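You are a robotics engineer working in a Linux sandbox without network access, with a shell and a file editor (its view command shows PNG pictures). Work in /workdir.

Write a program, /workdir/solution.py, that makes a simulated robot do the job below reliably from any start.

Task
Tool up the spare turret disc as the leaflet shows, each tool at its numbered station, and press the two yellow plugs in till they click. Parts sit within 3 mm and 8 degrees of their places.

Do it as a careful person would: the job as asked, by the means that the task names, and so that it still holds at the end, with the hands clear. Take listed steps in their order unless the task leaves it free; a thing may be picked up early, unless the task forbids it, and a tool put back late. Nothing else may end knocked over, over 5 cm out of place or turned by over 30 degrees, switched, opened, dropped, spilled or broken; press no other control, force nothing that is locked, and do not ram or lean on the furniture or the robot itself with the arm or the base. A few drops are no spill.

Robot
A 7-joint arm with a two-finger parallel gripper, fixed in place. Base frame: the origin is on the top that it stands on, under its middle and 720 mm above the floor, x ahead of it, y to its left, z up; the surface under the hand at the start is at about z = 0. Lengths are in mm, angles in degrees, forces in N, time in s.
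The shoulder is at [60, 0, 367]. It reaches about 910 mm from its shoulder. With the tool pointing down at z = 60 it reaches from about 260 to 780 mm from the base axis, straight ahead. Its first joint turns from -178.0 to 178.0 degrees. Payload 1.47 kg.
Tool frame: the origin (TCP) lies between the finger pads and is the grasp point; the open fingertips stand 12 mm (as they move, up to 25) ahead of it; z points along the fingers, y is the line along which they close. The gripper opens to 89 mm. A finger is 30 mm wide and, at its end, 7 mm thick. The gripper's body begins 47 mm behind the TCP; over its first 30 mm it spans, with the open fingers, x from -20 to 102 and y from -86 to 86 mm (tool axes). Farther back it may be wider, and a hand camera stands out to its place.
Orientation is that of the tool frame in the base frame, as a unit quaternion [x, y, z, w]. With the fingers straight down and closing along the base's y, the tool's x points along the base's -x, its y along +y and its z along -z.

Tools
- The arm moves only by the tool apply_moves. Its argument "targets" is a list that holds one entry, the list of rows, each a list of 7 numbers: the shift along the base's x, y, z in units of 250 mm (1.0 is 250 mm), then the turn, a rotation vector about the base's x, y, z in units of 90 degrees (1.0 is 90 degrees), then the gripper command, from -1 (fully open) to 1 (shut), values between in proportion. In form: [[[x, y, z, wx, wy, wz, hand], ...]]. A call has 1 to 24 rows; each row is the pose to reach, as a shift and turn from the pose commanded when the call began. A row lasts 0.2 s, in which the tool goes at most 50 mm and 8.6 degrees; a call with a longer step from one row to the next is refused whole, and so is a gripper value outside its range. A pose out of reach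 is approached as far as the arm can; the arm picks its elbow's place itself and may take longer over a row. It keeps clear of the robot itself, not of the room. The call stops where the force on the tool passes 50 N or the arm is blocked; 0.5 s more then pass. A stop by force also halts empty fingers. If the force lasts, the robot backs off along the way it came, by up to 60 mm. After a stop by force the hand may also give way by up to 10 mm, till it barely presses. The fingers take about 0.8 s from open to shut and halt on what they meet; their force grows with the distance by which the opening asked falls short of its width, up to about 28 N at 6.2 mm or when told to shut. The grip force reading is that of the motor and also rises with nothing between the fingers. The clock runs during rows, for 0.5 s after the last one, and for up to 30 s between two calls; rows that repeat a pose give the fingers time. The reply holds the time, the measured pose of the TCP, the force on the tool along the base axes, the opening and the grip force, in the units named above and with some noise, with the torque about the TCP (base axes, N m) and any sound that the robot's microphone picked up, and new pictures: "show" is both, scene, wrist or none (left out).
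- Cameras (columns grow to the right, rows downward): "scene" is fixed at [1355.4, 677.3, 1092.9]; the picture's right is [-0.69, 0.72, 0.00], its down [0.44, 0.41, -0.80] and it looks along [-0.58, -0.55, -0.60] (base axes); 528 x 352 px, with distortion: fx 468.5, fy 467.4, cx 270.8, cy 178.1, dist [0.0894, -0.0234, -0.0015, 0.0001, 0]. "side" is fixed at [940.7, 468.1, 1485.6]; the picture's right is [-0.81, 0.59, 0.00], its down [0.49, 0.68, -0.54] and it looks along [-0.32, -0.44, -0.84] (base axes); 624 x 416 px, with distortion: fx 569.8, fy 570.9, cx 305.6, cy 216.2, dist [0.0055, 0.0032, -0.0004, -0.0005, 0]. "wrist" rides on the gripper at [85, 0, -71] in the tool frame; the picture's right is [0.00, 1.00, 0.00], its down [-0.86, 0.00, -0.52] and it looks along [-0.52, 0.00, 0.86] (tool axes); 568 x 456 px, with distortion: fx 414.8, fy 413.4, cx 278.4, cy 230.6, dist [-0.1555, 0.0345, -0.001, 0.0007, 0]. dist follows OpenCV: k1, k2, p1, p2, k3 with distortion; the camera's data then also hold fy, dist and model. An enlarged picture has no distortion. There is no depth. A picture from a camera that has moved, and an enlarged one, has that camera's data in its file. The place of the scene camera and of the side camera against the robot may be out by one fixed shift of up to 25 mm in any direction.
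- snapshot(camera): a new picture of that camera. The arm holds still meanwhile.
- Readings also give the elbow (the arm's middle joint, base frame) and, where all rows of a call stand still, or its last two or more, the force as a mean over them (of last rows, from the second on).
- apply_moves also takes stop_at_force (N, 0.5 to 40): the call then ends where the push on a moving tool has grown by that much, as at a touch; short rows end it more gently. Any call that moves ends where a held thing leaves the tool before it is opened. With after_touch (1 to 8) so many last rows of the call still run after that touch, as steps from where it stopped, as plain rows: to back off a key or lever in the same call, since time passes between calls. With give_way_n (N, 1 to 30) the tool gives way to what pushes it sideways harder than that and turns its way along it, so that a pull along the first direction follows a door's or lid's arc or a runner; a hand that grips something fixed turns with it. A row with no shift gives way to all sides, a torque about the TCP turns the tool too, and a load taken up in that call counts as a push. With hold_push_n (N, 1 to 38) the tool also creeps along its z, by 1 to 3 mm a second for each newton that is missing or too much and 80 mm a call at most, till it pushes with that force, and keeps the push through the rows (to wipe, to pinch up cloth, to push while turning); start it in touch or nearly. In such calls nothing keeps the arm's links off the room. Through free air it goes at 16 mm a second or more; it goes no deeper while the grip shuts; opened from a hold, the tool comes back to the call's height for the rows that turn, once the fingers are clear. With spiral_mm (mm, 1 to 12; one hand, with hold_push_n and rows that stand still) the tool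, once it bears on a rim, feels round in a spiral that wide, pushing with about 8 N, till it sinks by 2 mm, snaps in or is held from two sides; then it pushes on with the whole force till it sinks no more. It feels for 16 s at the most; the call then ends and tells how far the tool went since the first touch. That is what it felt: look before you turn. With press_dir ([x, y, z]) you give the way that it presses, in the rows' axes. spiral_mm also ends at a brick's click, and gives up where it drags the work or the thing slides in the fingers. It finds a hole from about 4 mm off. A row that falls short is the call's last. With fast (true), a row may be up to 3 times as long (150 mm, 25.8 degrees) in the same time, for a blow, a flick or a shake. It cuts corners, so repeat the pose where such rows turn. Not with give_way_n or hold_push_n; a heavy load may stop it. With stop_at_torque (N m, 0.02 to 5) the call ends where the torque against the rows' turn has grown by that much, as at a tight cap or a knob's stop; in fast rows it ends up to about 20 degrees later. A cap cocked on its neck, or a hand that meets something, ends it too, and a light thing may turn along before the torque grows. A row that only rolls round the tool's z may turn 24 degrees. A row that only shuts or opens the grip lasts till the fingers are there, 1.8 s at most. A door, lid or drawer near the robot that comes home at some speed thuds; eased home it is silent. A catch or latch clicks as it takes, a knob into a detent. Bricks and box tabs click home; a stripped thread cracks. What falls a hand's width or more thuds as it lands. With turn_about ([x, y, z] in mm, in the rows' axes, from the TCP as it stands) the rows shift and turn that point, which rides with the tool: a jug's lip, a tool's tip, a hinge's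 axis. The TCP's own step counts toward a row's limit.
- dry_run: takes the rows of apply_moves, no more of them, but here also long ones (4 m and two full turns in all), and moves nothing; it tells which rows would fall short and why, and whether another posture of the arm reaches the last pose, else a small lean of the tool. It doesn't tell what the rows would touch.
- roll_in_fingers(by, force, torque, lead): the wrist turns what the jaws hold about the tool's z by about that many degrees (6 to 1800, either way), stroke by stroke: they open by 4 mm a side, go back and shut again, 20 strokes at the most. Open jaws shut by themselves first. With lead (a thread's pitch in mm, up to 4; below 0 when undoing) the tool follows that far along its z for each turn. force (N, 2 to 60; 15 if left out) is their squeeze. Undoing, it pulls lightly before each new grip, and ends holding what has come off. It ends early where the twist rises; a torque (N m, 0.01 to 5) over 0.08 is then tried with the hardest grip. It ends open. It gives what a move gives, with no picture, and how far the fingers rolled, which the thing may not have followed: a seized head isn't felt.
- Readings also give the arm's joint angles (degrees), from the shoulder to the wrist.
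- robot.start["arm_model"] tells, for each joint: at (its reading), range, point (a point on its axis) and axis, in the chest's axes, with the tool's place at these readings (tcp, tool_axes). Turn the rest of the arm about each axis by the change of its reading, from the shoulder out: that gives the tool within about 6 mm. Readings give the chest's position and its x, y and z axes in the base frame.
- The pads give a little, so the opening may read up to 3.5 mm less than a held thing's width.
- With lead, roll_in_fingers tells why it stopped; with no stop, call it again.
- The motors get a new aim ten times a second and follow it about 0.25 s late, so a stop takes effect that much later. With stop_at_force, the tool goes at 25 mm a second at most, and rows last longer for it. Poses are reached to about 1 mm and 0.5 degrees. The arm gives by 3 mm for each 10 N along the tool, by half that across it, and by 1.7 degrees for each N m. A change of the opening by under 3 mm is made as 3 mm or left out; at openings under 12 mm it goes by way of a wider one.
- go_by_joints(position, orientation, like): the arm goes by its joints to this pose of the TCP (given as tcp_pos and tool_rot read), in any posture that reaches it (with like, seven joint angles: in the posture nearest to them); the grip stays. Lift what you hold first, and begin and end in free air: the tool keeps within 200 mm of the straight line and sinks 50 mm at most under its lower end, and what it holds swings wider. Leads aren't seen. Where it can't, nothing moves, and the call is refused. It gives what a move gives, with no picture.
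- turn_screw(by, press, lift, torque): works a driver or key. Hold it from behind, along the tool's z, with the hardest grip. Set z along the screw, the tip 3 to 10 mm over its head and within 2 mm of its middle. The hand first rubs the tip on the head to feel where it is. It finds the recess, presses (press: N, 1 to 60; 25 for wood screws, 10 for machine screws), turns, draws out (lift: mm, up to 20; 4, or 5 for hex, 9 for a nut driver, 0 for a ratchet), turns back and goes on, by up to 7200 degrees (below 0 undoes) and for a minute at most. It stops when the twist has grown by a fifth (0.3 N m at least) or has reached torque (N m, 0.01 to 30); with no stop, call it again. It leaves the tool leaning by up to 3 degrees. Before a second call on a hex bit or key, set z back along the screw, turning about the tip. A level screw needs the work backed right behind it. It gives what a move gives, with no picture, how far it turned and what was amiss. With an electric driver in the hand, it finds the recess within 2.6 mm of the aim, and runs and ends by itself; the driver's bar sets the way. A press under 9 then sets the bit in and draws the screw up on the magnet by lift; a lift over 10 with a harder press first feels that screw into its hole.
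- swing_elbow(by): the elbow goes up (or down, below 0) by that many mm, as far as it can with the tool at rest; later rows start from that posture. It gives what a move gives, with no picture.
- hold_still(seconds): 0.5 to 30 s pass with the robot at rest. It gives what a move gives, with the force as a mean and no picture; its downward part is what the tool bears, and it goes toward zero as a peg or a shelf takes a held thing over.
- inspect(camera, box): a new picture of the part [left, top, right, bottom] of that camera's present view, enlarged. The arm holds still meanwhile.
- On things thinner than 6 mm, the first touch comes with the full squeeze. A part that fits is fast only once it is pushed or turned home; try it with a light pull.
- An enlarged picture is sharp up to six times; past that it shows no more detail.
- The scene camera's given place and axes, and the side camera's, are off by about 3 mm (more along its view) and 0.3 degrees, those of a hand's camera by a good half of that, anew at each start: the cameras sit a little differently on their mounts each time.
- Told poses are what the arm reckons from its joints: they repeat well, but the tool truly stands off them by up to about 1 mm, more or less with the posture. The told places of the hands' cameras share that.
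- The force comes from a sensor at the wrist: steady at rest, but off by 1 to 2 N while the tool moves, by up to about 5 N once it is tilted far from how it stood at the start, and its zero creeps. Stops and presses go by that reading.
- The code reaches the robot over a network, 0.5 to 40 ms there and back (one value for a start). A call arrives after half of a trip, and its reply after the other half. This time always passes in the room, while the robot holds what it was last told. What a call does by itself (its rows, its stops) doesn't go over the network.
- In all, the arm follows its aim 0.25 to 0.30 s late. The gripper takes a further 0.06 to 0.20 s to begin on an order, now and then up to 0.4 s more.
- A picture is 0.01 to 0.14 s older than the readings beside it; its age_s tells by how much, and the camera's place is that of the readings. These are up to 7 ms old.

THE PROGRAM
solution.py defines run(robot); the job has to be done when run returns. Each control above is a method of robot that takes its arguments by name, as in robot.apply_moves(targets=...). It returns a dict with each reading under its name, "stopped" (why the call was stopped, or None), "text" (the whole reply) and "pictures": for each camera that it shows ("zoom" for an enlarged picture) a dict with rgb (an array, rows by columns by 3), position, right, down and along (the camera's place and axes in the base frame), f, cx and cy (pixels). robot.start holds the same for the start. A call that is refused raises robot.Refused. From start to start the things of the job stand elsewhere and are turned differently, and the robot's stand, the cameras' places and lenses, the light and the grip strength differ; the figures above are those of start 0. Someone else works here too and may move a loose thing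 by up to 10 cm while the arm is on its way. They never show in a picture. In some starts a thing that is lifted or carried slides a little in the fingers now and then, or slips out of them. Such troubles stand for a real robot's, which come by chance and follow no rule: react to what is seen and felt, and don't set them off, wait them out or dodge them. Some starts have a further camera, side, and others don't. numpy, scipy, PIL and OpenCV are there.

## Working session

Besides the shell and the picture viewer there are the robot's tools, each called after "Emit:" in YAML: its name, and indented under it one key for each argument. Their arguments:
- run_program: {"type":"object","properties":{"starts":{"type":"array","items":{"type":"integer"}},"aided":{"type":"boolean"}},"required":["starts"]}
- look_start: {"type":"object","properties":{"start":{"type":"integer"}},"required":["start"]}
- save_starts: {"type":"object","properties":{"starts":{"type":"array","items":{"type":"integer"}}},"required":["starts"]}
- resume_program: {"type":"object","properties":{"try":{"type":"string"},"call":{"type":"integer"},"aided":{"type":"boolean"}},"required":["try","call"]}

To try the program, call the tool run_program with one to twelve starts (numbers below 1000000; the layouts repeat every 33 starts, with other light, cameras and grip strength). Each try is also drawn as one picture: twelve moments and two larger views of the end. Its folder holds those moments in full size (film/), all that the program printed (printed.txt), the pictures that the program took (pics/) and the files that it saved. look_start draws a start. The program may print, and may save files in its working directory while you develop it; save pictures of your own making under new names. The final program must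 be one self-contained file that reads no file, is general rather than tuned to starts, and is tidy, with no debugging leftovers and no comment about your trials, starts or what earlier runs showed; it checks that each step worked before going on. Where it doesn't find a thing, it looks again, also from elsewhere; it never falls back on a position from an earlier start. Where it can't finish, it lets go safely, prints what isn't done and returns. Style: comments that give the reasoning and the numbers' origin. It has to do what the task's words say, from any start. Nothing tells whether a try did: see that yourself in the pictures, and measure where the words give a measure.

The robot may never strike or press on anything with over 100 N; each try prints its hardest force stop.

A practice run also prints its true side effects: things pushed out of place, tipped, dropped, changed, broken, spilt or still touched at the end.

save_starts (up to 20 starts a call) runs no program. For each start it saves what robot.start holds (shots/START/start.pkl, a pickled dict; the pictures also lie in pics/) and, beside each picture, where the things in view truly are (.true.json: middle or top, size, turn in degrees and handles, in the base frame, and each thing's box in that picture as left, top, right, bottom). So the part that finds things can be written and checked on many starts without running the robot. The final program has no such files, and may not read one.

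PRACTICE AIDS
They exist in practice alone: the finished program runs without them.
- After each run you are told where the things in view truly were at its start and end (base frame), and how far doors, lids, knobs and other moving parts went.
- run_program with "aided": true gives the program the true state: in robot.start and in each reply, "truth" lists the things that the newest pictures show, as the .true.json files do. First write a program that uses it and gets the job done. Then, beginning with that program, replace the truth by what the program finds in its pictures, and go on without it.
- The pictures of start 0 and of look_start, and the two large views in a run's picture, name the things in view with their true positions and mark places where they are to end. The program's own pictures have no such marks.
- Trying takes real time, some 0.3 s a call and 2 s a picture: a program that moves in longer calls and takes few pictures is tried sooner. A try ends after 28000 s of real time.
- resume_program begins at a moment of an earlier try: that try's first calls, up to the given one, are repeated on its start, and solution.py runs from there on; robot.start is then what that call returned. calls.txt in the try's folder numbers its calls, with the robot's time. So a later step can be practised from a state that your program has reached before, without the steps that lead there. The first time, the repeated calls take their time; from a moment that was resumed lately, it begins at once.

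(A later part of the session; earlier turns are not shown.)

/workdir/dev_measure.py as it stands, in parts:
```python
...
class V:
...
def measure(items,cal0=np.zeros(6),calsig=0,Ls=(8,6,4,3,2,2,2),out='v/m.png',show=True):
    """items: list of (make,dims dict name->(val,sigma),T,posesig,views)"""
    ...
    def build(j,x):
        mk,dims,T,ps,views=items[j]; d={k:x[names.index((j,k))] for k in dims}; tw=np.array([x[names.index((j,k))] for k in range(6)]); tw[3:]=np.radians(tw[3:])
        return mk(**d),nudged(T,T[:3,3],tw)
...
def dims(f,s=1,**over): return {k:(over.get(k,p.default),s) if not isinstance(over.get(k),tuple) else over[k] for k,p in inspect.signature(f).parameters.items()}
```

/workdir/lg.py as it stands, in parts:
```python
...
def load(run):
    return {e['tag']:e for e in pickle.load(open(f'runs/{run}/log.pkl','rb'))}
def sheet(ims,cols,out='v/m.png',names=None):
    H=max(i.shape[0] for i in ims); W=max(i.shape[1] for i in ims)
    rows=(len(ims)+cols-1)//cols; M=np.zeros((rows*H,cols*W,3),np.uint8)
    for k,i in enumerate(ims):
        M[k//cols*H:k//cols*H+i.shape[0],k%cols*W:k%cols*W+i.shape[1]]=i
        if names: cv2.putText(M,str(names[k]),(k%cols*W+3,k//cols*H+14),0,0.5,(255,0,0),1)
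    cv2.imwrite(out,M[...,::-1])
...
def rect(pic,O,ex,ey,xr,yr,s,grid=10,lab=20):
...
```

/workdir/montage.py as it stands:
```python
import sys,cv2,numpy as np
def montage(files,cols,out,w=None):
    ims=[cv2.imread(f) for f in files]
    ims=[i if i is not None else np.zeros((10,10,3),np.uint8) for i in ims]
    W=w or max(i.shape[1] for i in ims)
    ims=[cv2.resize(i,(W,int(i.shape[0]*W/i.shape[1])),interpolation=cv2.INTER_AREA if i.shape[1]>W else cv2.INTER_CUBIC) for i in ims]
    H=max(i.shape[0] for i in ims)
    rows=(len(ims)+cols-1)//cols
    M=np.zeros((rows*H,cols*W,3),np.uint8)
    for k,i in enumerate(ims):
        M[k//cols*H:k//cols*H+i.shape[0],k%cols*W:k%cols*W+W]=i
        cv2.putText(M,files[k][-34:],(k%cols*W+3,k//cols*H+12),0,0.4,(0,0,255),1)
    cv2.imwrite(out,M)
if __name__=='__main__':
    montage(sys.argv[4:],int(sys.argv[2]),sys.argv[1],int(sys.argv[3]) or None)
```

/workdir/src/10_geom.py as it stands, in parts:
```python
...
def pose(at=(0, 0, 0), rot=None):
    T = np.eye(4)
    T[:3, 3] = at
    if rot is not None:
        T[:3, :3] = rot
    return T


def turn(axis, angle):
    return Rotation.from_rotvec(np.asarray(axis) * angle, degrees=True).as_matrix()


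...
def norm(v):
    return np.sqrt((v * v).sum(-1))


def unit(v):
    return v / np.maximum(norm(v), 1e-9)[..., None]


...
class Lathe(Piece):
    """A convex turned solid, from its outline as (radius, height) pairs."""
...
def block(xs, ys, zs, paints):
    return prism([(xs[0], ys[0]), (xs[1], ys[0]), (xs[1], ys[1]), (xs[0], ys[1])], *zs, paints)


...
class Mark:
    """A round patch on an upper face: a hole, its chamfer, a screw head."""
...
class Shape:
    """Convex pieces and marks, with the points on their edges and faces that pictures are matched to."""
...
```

View /workdir/v/m.png

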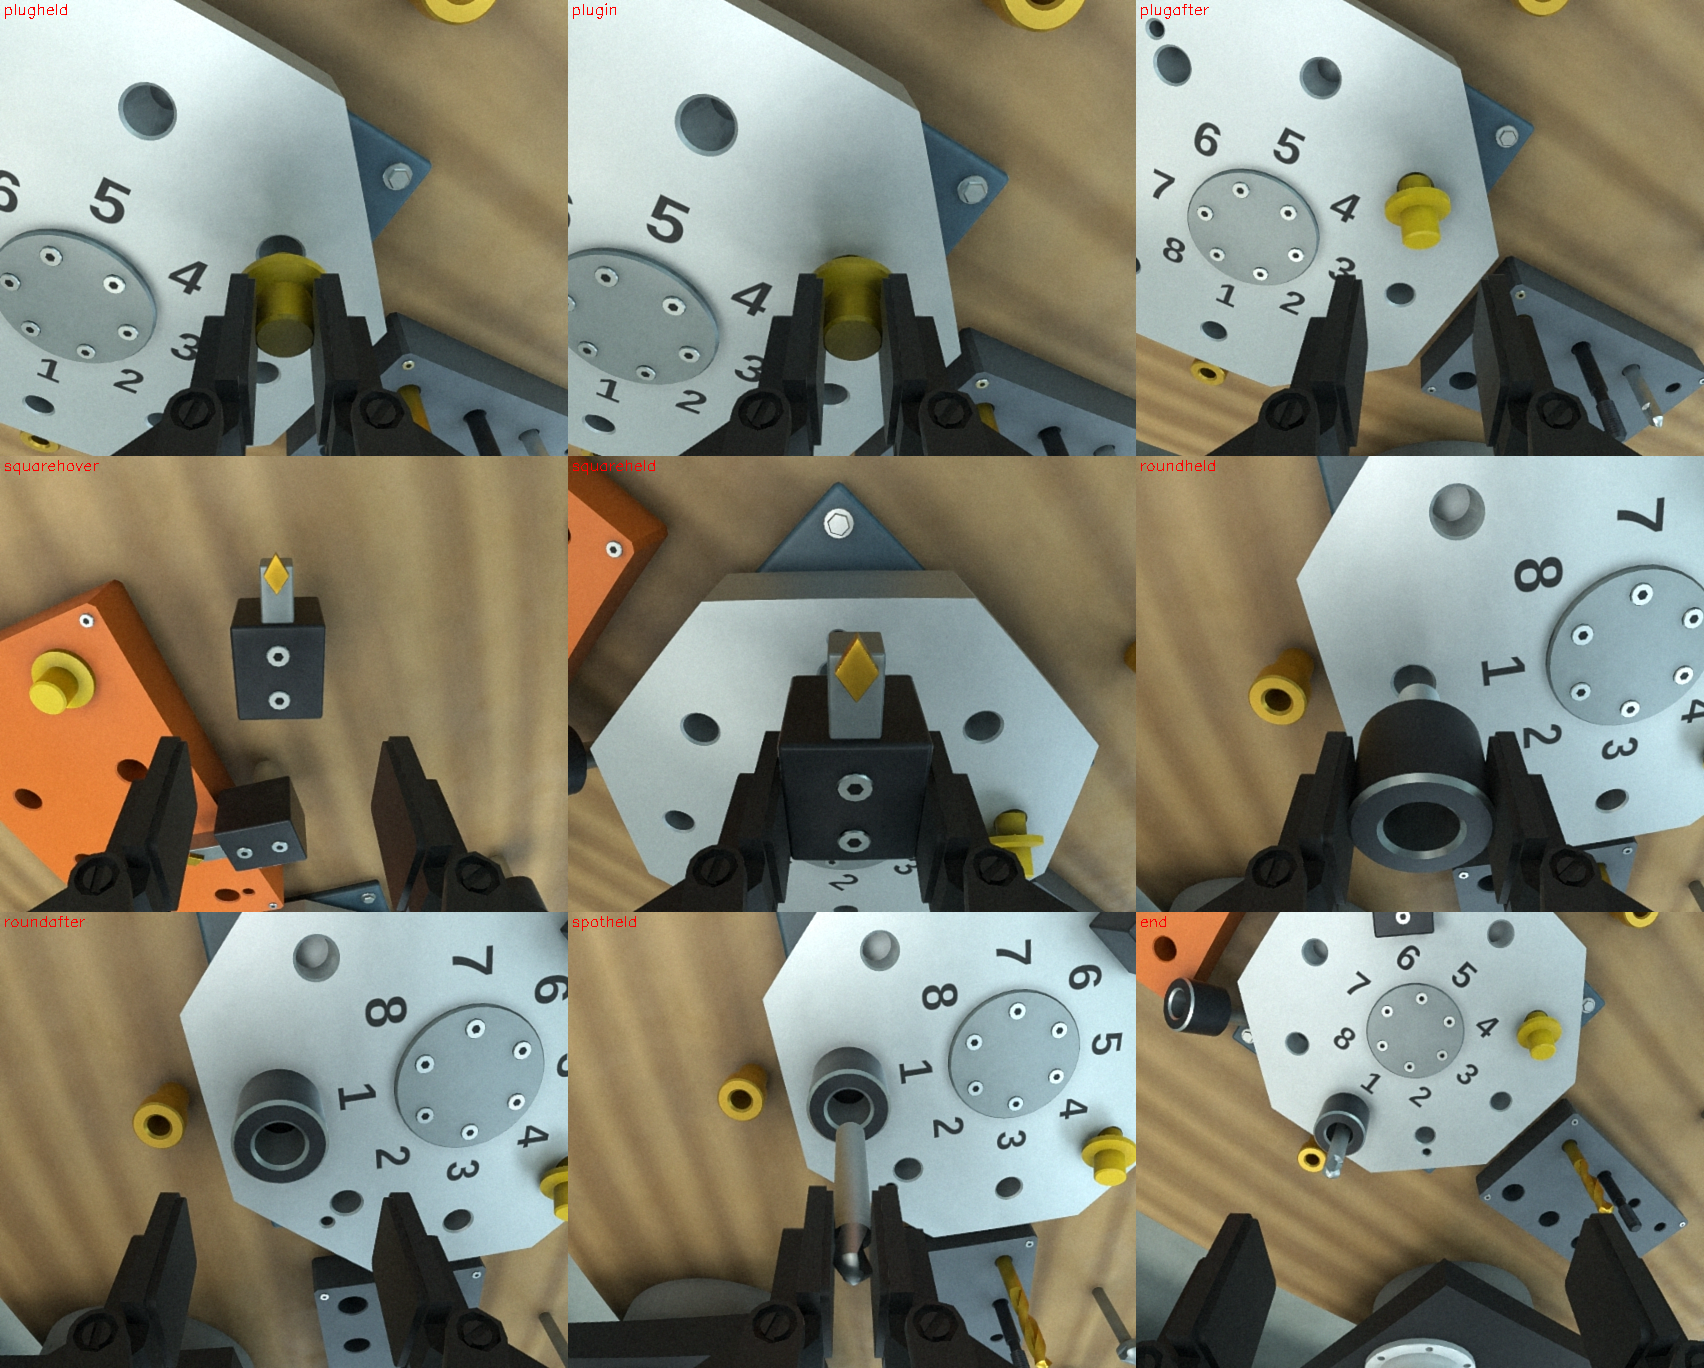

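```bash
cd /workdir; cat >> dev_measure.py <<'E'
def rnd(sr=8,sc=1.5,br=20,z1=30,top=64,ch=1.5,bore=10.3,bo=12):
    return Shape('round',[Lathe([(sr-sc,0),(sr,sc),(sr,z1)],'s'),Lathe([(br,z1),(br,top-ch),(br-ch,top)],'b')],[Mark((0,0,top),bo,'s'),Mark((0,0,top-1.5),bore,'h')],step=2.3)
def sleeve(sr=10,sc=1,cr=14,z1=26,top=38,ch=1,bore=6.3,bo=7.8):
    return Shape('sleeve',[Lathe([(sr-sc,0),(sr,sc),(sr,z1)],'s'),Lathe([(cr,z1),(cr,top-ch),(cr-ch,top)],'b')],[Mark((0,0,top),bo,'s'),Mark((0,0,top-1.5),bore,'h')],step=2.3)
def plug(fr=16,fz=18,kr=9,top=34,ch=1):
    return Shape('plug',[Lathe([(fr,14),(fr,fz)],'s'),Lathe([(kr,fz),(kr,top-ch),(kr-ch,top)],'b')],step=2.3)
def square(xa=-22,xb=22,hy=18,top=64,z1=30,sr=8,px=17,pr=3,pz=20,bx=43,by=6,b0=49,b1=61,s1=10,s2=-10,scr=4.3):
    return Shape('square',[Lathe([(sr-1.5,0),(sr,1.5),(sr,z1)],'s'),block((xa,xb),(-hy,hy),(z1,top),'b'),Lathe([(pr-.8,pz),(pr,pz+.8),(pr,z1)],'s',(px,0)),block((xb,bx),(-by,by),(b0,b1),'s')],[Mark((s1,0,top+.7),scr,'s'),Mark((s2,0,top+.7),scr,'s')],step=2.3)
def csk(sr=6,z1=64,hr=12.5,z2=68,z3=74,top=87):
    return Shape('csk',[Lathe([(sr-1,0),(sr,1),(sr,z1)],'s'),Lathe([(sr,z1),(hr,z2),(hr,z3),(.3,top)],'b')],step=2.3)
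E
cat > t1.py <<'E'
from dev_measure import *
L=load('008_start0'); vs=lambda *t:[V(L[k]['pic']) for k in t]
PS=(3,3,0,0,0,1)
dd=dims(disc,top=(50,0),hr=8.5,pr=3.5,flat=124.7,bz=10,R=(90,0))
cal=measure([(disc,dd,pose((300,-280,0),turn(Z,90)),PS,vs(*[k for k in L if k[:3]=='cal']))],calsig=3,Ls=(6,5,4,3,2,2),show=0)
L=load('006_start0')
F=(2,2,2,1,1,0)
measure([(rnd,dims(rnd,top=(64,0),br=(20,0)),pose((432,-53,0)),F,vs('roundz','round2z')),
(sleeve,dims(sleeve,top=(38,0),cr=(14,0)),pose((294,-125,0)),F,vs('sleevez')),
(plug,dims(plug,top=(34,0),fr=(16,0)),pose((684,-290,22)),F,vs('plugz','plug2z')),
(csk,dims(csk,2,top=(87,0)),pose((12,-401,0)),F,vs('cskz'))],cal,Ls=(12,8,6,4,3,2,2),show=6)
L=load('007_start2')
def T0(c,R): return pose(np.array(c)-R@[12,0,32.5],R)
measure([(square,dims(square,sr=(8,0),hy=(18,0),top=(64,0)),T0((453,-381,18),turn(Z,22)@turn(X,-90)),(3,3,3,2,2,3),vs('square13a','square13b','square13c'))],Ls=(30,20,12,8,6,4,3,2,2),calsig=1.5,out='v/m2.png')
E
python3 t1.py; python3 montage.py v/m3.png 1 0 v/m.png v/m2.png; python3 -c "
import cv2;i=cv2.imread('v/m3.png');cv2.imwrite('v/m3.png',i[:1362])"
```

```text
disc {'top': 50.0, 'flat': 124.74, 'R': 90.0, 'hr': 8.39, 'hub': 36.36, 'hz': 4.21, 'pr': 3.31, 'pR': 106.97, 'bx': 108.32, 'bz': 9.93} [ 299.57 -279.1     0.  ] [90.1  0.   0. ]
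cal [-1.57  0.02 -2.54 -0.15 -0.2   0.18] med 0.24
round {'sr': 7.84, 'sc': 1.87, 'br': 20.0, 'z1': 32.31, 'top': 64.0, 'ch': 1.25, 'bore': 10.3, 'bo': 11.85} [430.56 -53.35  -0.61] [ 0.  -0.1 -0.6]
sleeve {'sr': 10.0, 'sc': 1.71, 'cr': 14.0, 'z1': 26.86, 'top': 38.0, 'ch': -0.02, 'bore': 6.25, 'bo': 6.57} [ 294.05 -124.49    1.12] [-0.   0.4 -0.3]
plug {'fr': 16.0, 'fz': 17.56, 'kr': 8.45, 'top': 34.0, 'ch': 0.07} [ 684.18 -289.73   23.32] [ 0.  -0.6 -0. ]
csk {'sr': 5.96, 'z1': 64.0, 'hr': 12.53, 'z2': 66.89, 'z3': 70.79, 'top': 87.0} [  12.94 -400.86    1.82] [ 0.  -0.8 -0.7]
cal [-1.57  0.02 -2.54 -0.15 -0.2   0.18] med 0.34
square {'xa': -20.09, 'xb': 22.53, 'hy': 18.0, 'top': 64.0, 'z1': 35.28, 'sr': 8.0, 'px': 15.72, 'pr': 6.0, 'pz': 19.83, 'bx': 42.98, 'by': 6.21, 'b0': 48.97, 'b1': 61.31, 's1': 10.02, 's2': -9.87, 'scr': 4.42} [ 451.1  -417.05   18.78] [ 20.4   2.6 -89.3]
cal [-0.02  1.27 -0.16 -0.18 -0.17 -0.26] med 0.77
```

View /workdir/v/m3.png

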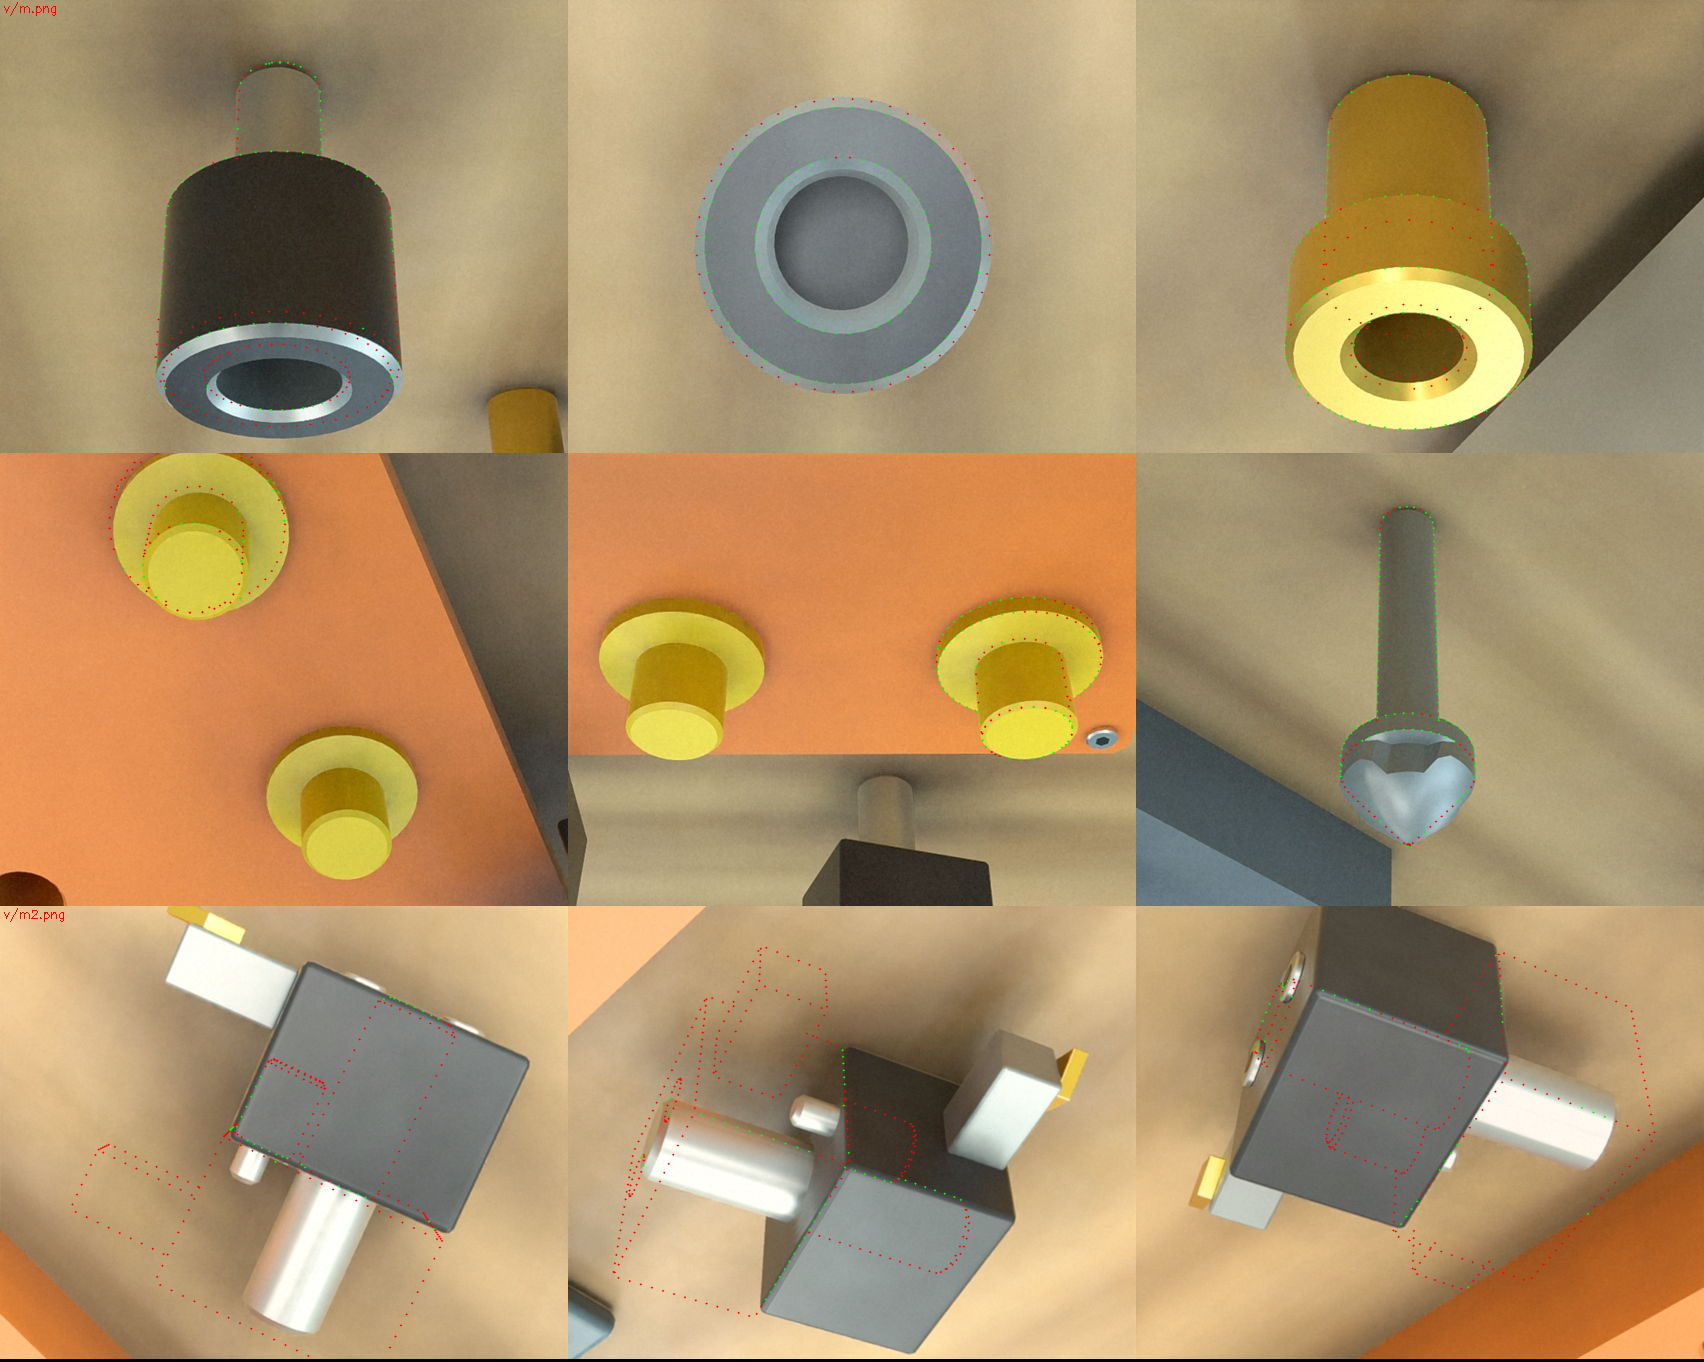

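```bash
cd /workdir; cat > t1.py <<'E'
from dev_measure import *
vs=lambda *t:[V(L[k]['pic']) for k in t]
cal=np.array([-1.57,0.02,-2.54,-0.15,-0.2,0.18])
L=load('006_start0')
F=(3,3,3,1,1,0)
measure([(rnd,dims(rnd,.3,top=(64,0),br=(20,0),z1=(30,1)),pose((431.5,-53,1.3)),F,vs('roundz')),
(sleeve,dims(sleeve,.2,top=(38,0),cr=(14,0),z1=(26,1),bo=8.1),pose((294,-124.5,.6)),F,vs('sleevez')),
(plug,dims(plug,.2,top=(34,0),fr=(16,0)),pose((684.2,-289.7,23)),F,vs('plug2z'))],cal,Ls=(6,4,3,2,2),show=6)
L=load('007_start2')
def T0(c,R): return pose(np.array(c)-R@[12,0,32.5],R)
measure([(square,dims(square,sr=(8,0),hy=(18,0),top=(64,0)),T0((453,-381,18),turn(Z,22)@turn(X,90)),(3,3,3,2,2,3),vs('square13a','square13b','square13c'))],Ls=(30,20,12,8,6,4,3,2,2),calsig=1.5,out='v/m2.png')
L=load('006_start0'); ims=[]
for k,c in (('toolsz',(119,-286,0)),('toolsz',(63,-286,0)),('toolsz',(7,-286,0)),('cskz',(12.9,-400.9,1))):
    p=L[k]['pic']; d=np.array(c)-p['position']; ex=unit(np.cross(d,Z))
    ims.append(rect(p,c,ex,-Z,(-28,28),(-135,0),4,grid=5,lab=10))
ims.append(rect(L['plate']['pic'],(0,0,100),X,Y,(-220,200),(-200,250),1.2,grid=20,lab=40))
cv2.imwrite('v/m4.png',np.hstack(ims)[...,::-1])
E
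python3 t1.py; python3 -c "
import cv2,numpy as np;a=[cv2.imread(f'v/{n}.png') for n in ('m','m2','m4')];a[2]=np.pad(a[2],((0,0),(0,1704-a[2].shape[1]),(0,0)));cv2.imwrite('v/m3.png',np.vstack(a))"
```

```text
round {'sr': 8.02, 'sc': 1.42, 'br': 20.0, 'z1': 30.44, 'top': 64.0, 'ch': 1.54, 'bore': 10.3, 'bo': 11.73} [431.86 -52.97   2.4 ] [-0. -0.  0.]
sleeve {'sr': 9.97, 'sc': 1.04, 'cr': 14.0, 'z1': 25.97, 'top': 38.0, 'ch': 0.99, 'bore': 6.3, 'bo': 7.74} [ 294.52 -124.22    2.3 ] [-0.   0.  -0.1]
plug {'fr': 16.0, 'fz': 17.7, 'kr': 9.0, 'top': 34.0, 'ch': 0.97} [ 683.89 -288.4    24.29] [0. 0. 0.]
cal [-1.57  0.02 -2.54 -0.15 -0.2   0.18] med 0.25
square {'xa': -19.85, 'xb': 22.43, 'hy': 18.0, 'top': 64.0, 'z1': 30.26, 'sr': 8.0, 'px': 17.14, 'pr': 2.99, 'pz': 22.22, 'bx': 44.76, 'by': 5.58, 'b0': 50.61, 'b1': 61.85, 's1': 9.62, 's2': -9.23, 'scr': 4.05} [ 427.25 -356.03   18.91] [22.  -0.9 90.5]
cal [-0.61  2.41  0.27  0.28 -0.14  0.23] med 0.47
```

View /workdir/v/m3.png

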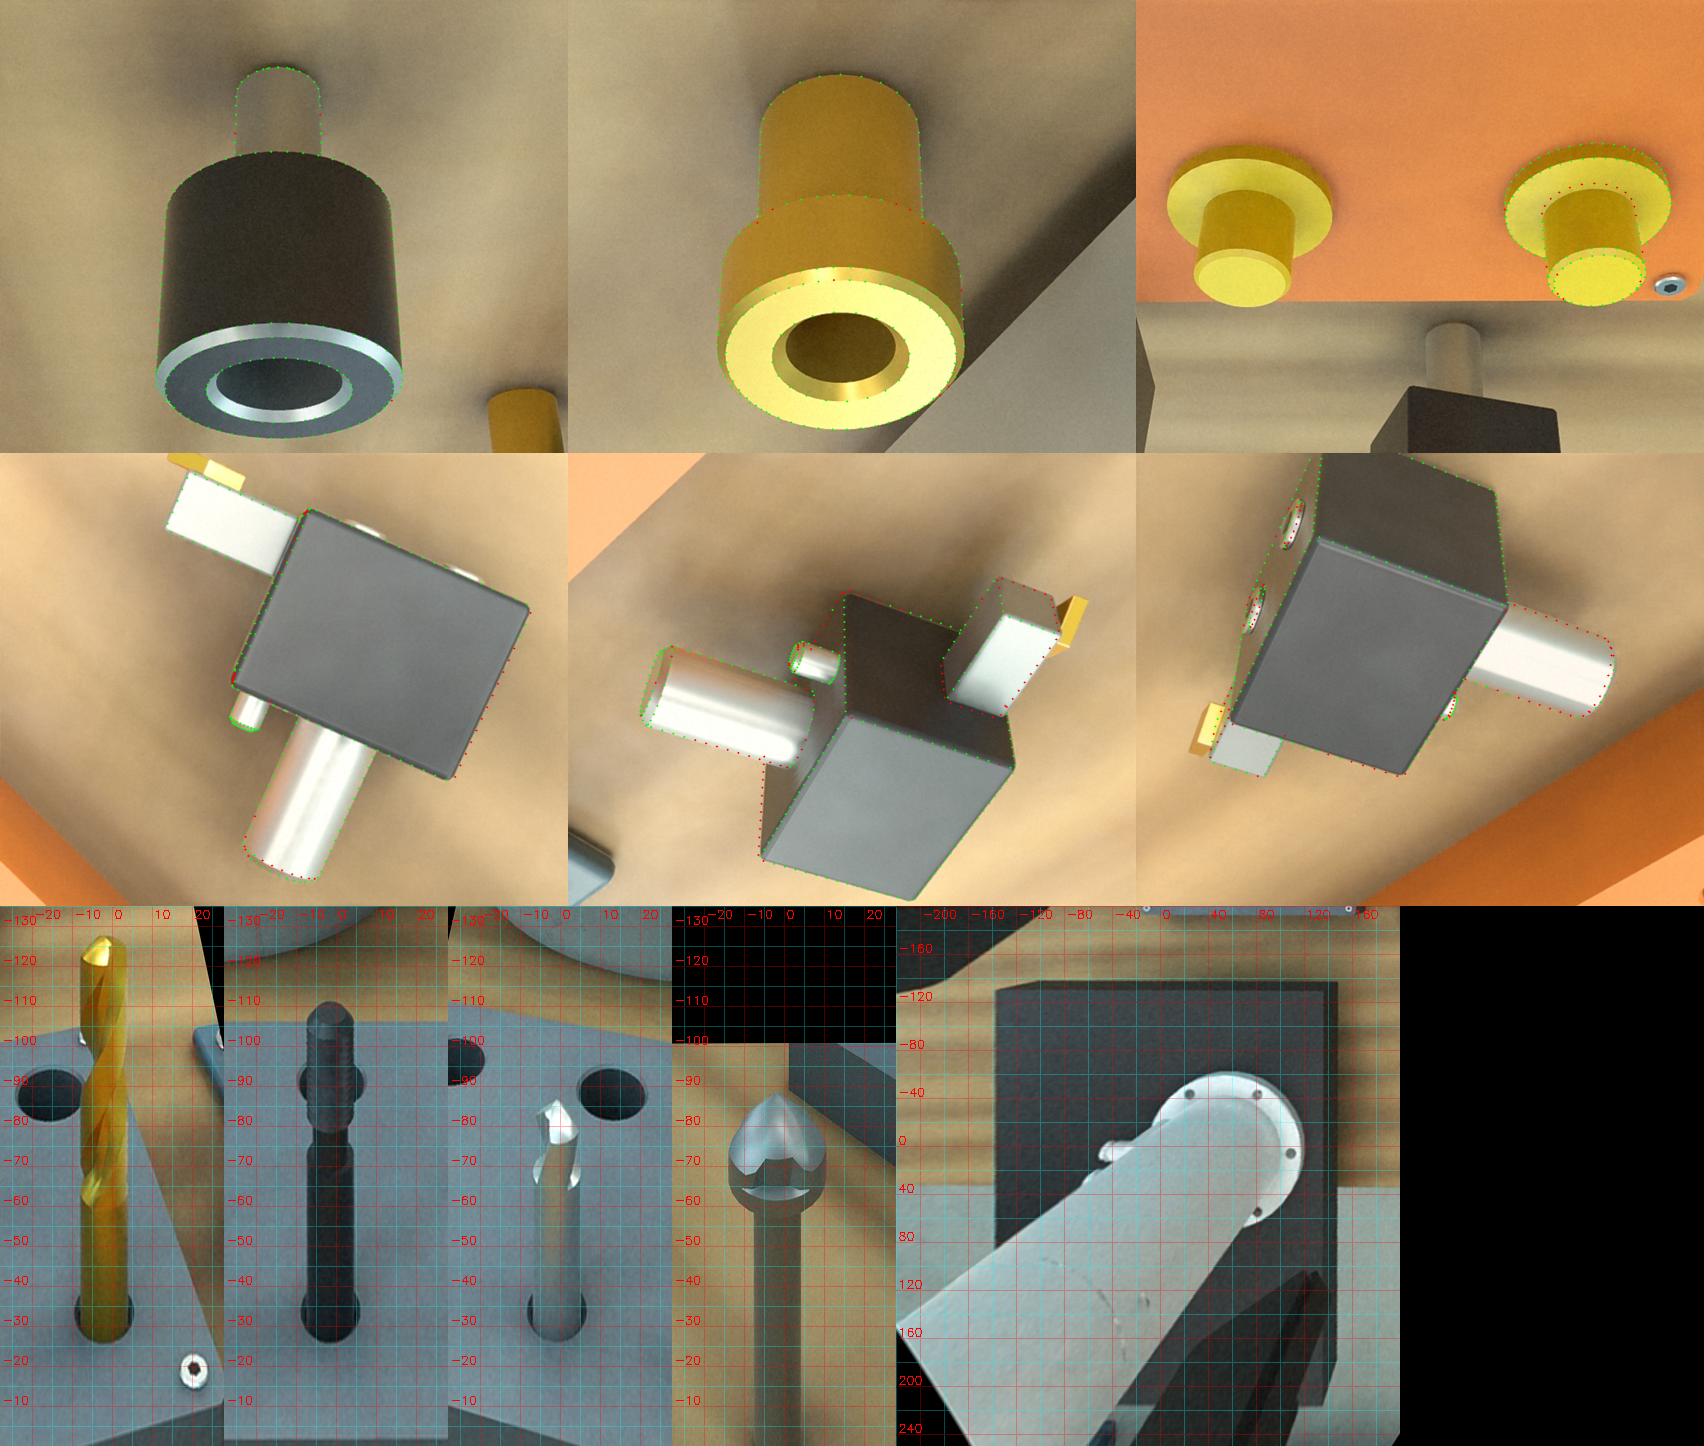

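```bash
cd /workdir; cat > t1.py <<'E'
from dev_measure import *
import io,contextlib
vs=lambda *t:[V(L[k]['pic']) for k in t]
cal=np.array([-1.57,0.02,-2.54,-0.15,-0.2,0.18])
F=(5,5,5,1,1,1)
def one(f,T,k,**o):
    s=io.StringIO()
    with contextlib.redirect_stdout(s): measure([(f,dims(f,0,**o),T,F,vs(k))],cal,Ls=(6,4,3,2,2),show=0)
    l=s.getvalue().split('\n'); print(k,'dist',round(norm(L[k]['pic']['position']-T[:3,3]-[0,0,45])),l[0][l[0].index('}')+1:],l[1][-8:])
D=dict(top=50,hr=8.39,pr=3.3,flat=124.72,bz=10,hub=36.3,hz=4.2,bx=108.3)
L=load('006_start0')
for k in ('disc','discz','disc2','disc3'): one(disc,pose((300,-280,0),turn(Z,90)),k,**D)
for k in ('round','roundz','round2','round2z'): one(rnd,pose((432,-53,1.5)),k,bo=11.8)
for k in ('sleeve','sleevez'): one(sleeve,pose((294,-124.5,1.5)),k)
L=load('008_start0')
for k in ('cal-50','cal40','cal100','cal-140','cal-200','roundafter','plugafter'): one(disc,pose((300,-280,0),turn(Z,90)),k,**D)
one(rnd,pose((432,-53,1)),'roundhover',bo=11.8); one(rnd,pose((300,-190,21)),'roundafter',bo=11.8);one(plug,pose((618,-290,23)),'plughover'); one(sleeve,pose((294,-124.5,1)),'roundheld')
E
python3 t1.py
```

```text
disc dist 335  [ 299.92 -279.63   -0.6 ] [90.   0.2 -0.2] med 0.18
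discz dist 335  [ 299.69 -279.77   -1.34] [90.   0.2 -0.2] med 0.16
disc2 dist 335  [ 298.98 -279.06   -0.57] [90.1  0.   0. ] med 0.36
disc3 dist 353  [ 298.78 -280.3    -0.72] [90.  -0.1  0. ] med 0.33
round dist 195  [430.15 -52.92   1.5 ] [-0.   0.1  0.1]  med 0.2
roundz dist 195  [431.8  -52.97   2.3 ] [-0.  -0.1  0. ] med 0.39
round2 dist 209  [430.78 -52.13   1.64] [ 0. -0. -0.] med 0.13
round2z dist 209  [431.94 -52.95   2.36] [-0. -0.  0.] med 0.76
sleeve dist 213  [ 293.34 -124.49    1.18] [-0.   0.2 -0.2] med 0.25
sleevez dist 213  [ 294.45 -124.25    2.26] [-0.1  0.1 -0.1] med 0.27
cal-50 dist 280  [ 2.9954e+02 -2.7905e+02  1.3000e-01] [90.1 -0.1  0. ] med 0.24
cal40 dist 280  [ 2.9964e+02 -2.7911e+02 -5.0000e-02] [90.  -0.1  0.1] med 0.18
cal100 dist 279  [ 2.9943e+02 -2.7904e+02  2.4000e-01] [90.1 -0.1  0. ] med 0.18
cal-140 dist 280  [ 2.9959e+02 -2.7916e+02  1.0000e-02] [90.1 -0.1 -0. ]  med 0.2
cal-200 dist 279  [ 2.9969e+02 -2.7897e+02 -1.2000e-01] [90.1 -0.1  0. ] med 0.19
roundafter dist 212  [ 2.9916e+02 -2.7893e+02 -2.3000e-01] [89.6 -0.7 -0.6]  med 0.3
plugafter dist 237  [ 300.1  -277.57   -0.41] [90.  -0.1  0.2] med 0.46
roundhover dist 180  [431.   -52.65   1.38] [0. 0. 0.] med 0.22
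roundafter dist 180  [ 298.81 -189.19   21.18] [0.  0.1 0. ] med 0.22
plughover dist 165  [ 617.95 -289.56   24.88] [-0.  -0.1 -0.1] med 0.24
roundheld dist 192  [ 293.7  -123.6     1.17] [-0.   0.   0.1] med 0.21
```

```bash
cd /workdir
python3 - <<'E'
from lg import *
import pickle
# pole: triangulate from scene pictures of different starts
def ray(s,uv,cam='scene'):
    pic=pickle.load(open(f'shots/{s}/start.pkl','rb'))['pictures'][cam]
    K=np.array([[pic['f'],0,pic['cx']],[0,pic.get('fy',pic['f']),pic['cy']],[0,0,1]])
    n=cv2.undistortPoints(np.array([[uv]],float),K,pic.get('dist',np.zeros(5)))[0,0]
    d=n[0]*pic['right']+n[1]*pic['down']+pic['along']; return pic['position'],d
for s,uv in ((0,(447,171)),(2,(490,212)),(4,(484,197)),(29,(436,156))):
    C,d=ray(s,uv); print(s,(C+d*(108-C[2])/d[2]).round())
L=load('005_start0') if 0 else None
import json
for s in (5,13,19,22,32):
  for c in ('wrist','scene','side'):
    for t in json.load(open(f'shots/{s}/pics/000_{c}.true.json'))['things']:
        if t['name'][:4] in('leaf','tool'): print(s,t)
def pic(f):
    p=json.load(open(f+'.json')); p={k:np.array(v) if isinstance(v,list) else v for k,v in p.items()}; p['rgb']=cv2.imread(f+'.png')[...,::-1].copy(); return p
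a=pic('runs/004_start0/pics/006_wrist'); b=pic('runs/005_start0/pics/002_wrist'); c=pic('runs/005_start0/pics/013_wrist')
sheet([a['rgb'],b['rgb'],c['rgb']],3)
E
```

```text
0 [-50. 198. 108.]
2 [-61. 180. 108.]
4 [-84. 170. 108.]
29 [-100.   73.  108.]
5 {'name': 'leaflet', 'centre': [784.0, -31.0, 133.0], 'size': [420.0, 193.0, 265.0], 'yaw': -133.0, 'tilt': 0, 'foot_top_z': [0.0, 265.0], 'box': [71, 228, 386, 478]}
5 {'name': 'leaflet', 'centre': [784.0, -31.0, 133.0], 'size': [420.0, 193.0, 265.0], 'yaw': -133.0, 'tilt': 0, 'foot_top_z': [0.0, 265.0], 'box': [86, 191, 179, 268]}
5 {'name': 'leaflet', 'centre': [784.0, -31.0, 133.0], 'size': [420.0, 193.0, 265.0], 'yaw': -133.0, 'tilt': 0, 'foot_top_z': [0.0, 265.0], 'box': [134, 211, 224, 285]}
13 {'name': 'leaflet', 'centre': [421.0, -604.0, 133.0], 'size': [420.0, 193.0, 265.0], 'yaw': -176.0, 'tilt': 0, 'foot_top_z': [0.0, 265.0], 'box': [-21, 81, 146, 446]}
13 {'name': 'leaflet', 'centre': [421.0, -604.0, 133.0], 'size': [420.0, 193.0, 265.0], 'yaw': -176.0, 'tilt': 0, 'foot_top_z': [0.0, 265.0], 'box': [81, 188, 178, 266]}
13 {'name': 'leaflet', 'centre': [421.0, -604.0, 133.0], 'size': [420.0, 193.0, 265.0], 'yaw': -176.0, 'tilt': 0, 'foot_top_z': [0.0, 265.0], 'box': [183, 206, 267, 317]}
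19 {'name': 'leaflet', 'centre': [411.0, -621.0, 133.0], 'size': [420.0, 193.0, 265.0], 'yaw': -177.0, 'tilt': 0, 'foot_top_z': [0.0, 265.0], 'box': [-15, -16, 152, 443]}
19 {'name': 'leaflet', 'centre': [411.0, -621.0, 133.0], 'size': [420.0, 193.0, 265.0], 'yaw': -177.0, 'tilt': 0, 'foot_top_z': [0.0, 265.0], 'box': [90, 190, 193, 280]}
19 {'name': 'leaflet', 'centre': [411.0, -621.0, 133.0], 'size': [420.0, 193.0, 265.0], 'yaw': -177.0, 'tilt': 0, 'foot_top_z': [0.0, 265.0], 'box': [157, 243, 236, 313]}
22 {'name': 'leaflet', 'centre': [496.0, -590.0, 133.0], 'size': [420.0, 193.0, 265.0], 'yaw': 175.0, 'tilt': 0, 'foot_top_z': [0.0, 265.0], 'box': [-23, 117, 185, 478]}
22 {'name': 'leaflet', 'centre': [496.0, -590.0, 133.0], 'size': [420.0, 193.0, 265.0], 'yaw': 175.0, 'tilt': 0, 'foot_top_z': [0.0, 265.0], 'box': [123, 202, 203, 271]}
22 {'name': 'leaflet', 'centre': [496.0, -590.0, 133.0], 'size': [420.0, 193.0, 265.0], 'yaw': 175.0, 'tilt': 0, 'foot_top_z': [0.0, 265.0], 'box': [115, 156, 210, 328]}
32 {'name': 'leaflet', 'centre': [401.0, -599.0, 133.0], 'size': [420.0, 193.0, 265.0], 'yaw': -179.0, 'tilt': 0, 'foot_top_z': [0.0, 265.0], 'box': [-15, -14, 125, 448]}
32 {'name': 'leaflet', 'centre': [401.0, -599.0, 133.0], 'size': [420.0, 193.0, 265.0], 'yaw': -179.0, 'tilt': 0, 'foot_top_z': [0.0, 265.0], 'box': [118, 194, 206, 266]}
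32 {'name': 'leaflet', 'centre': [401.0, -599.0, 133.0], 'size': [420.0, 193.0, 265.0], 'yaw': -179.0, 'tilt': 0, 'foot_top_z': [0.0, 265.0], 'box': [132, 248, 223, 329]}
```

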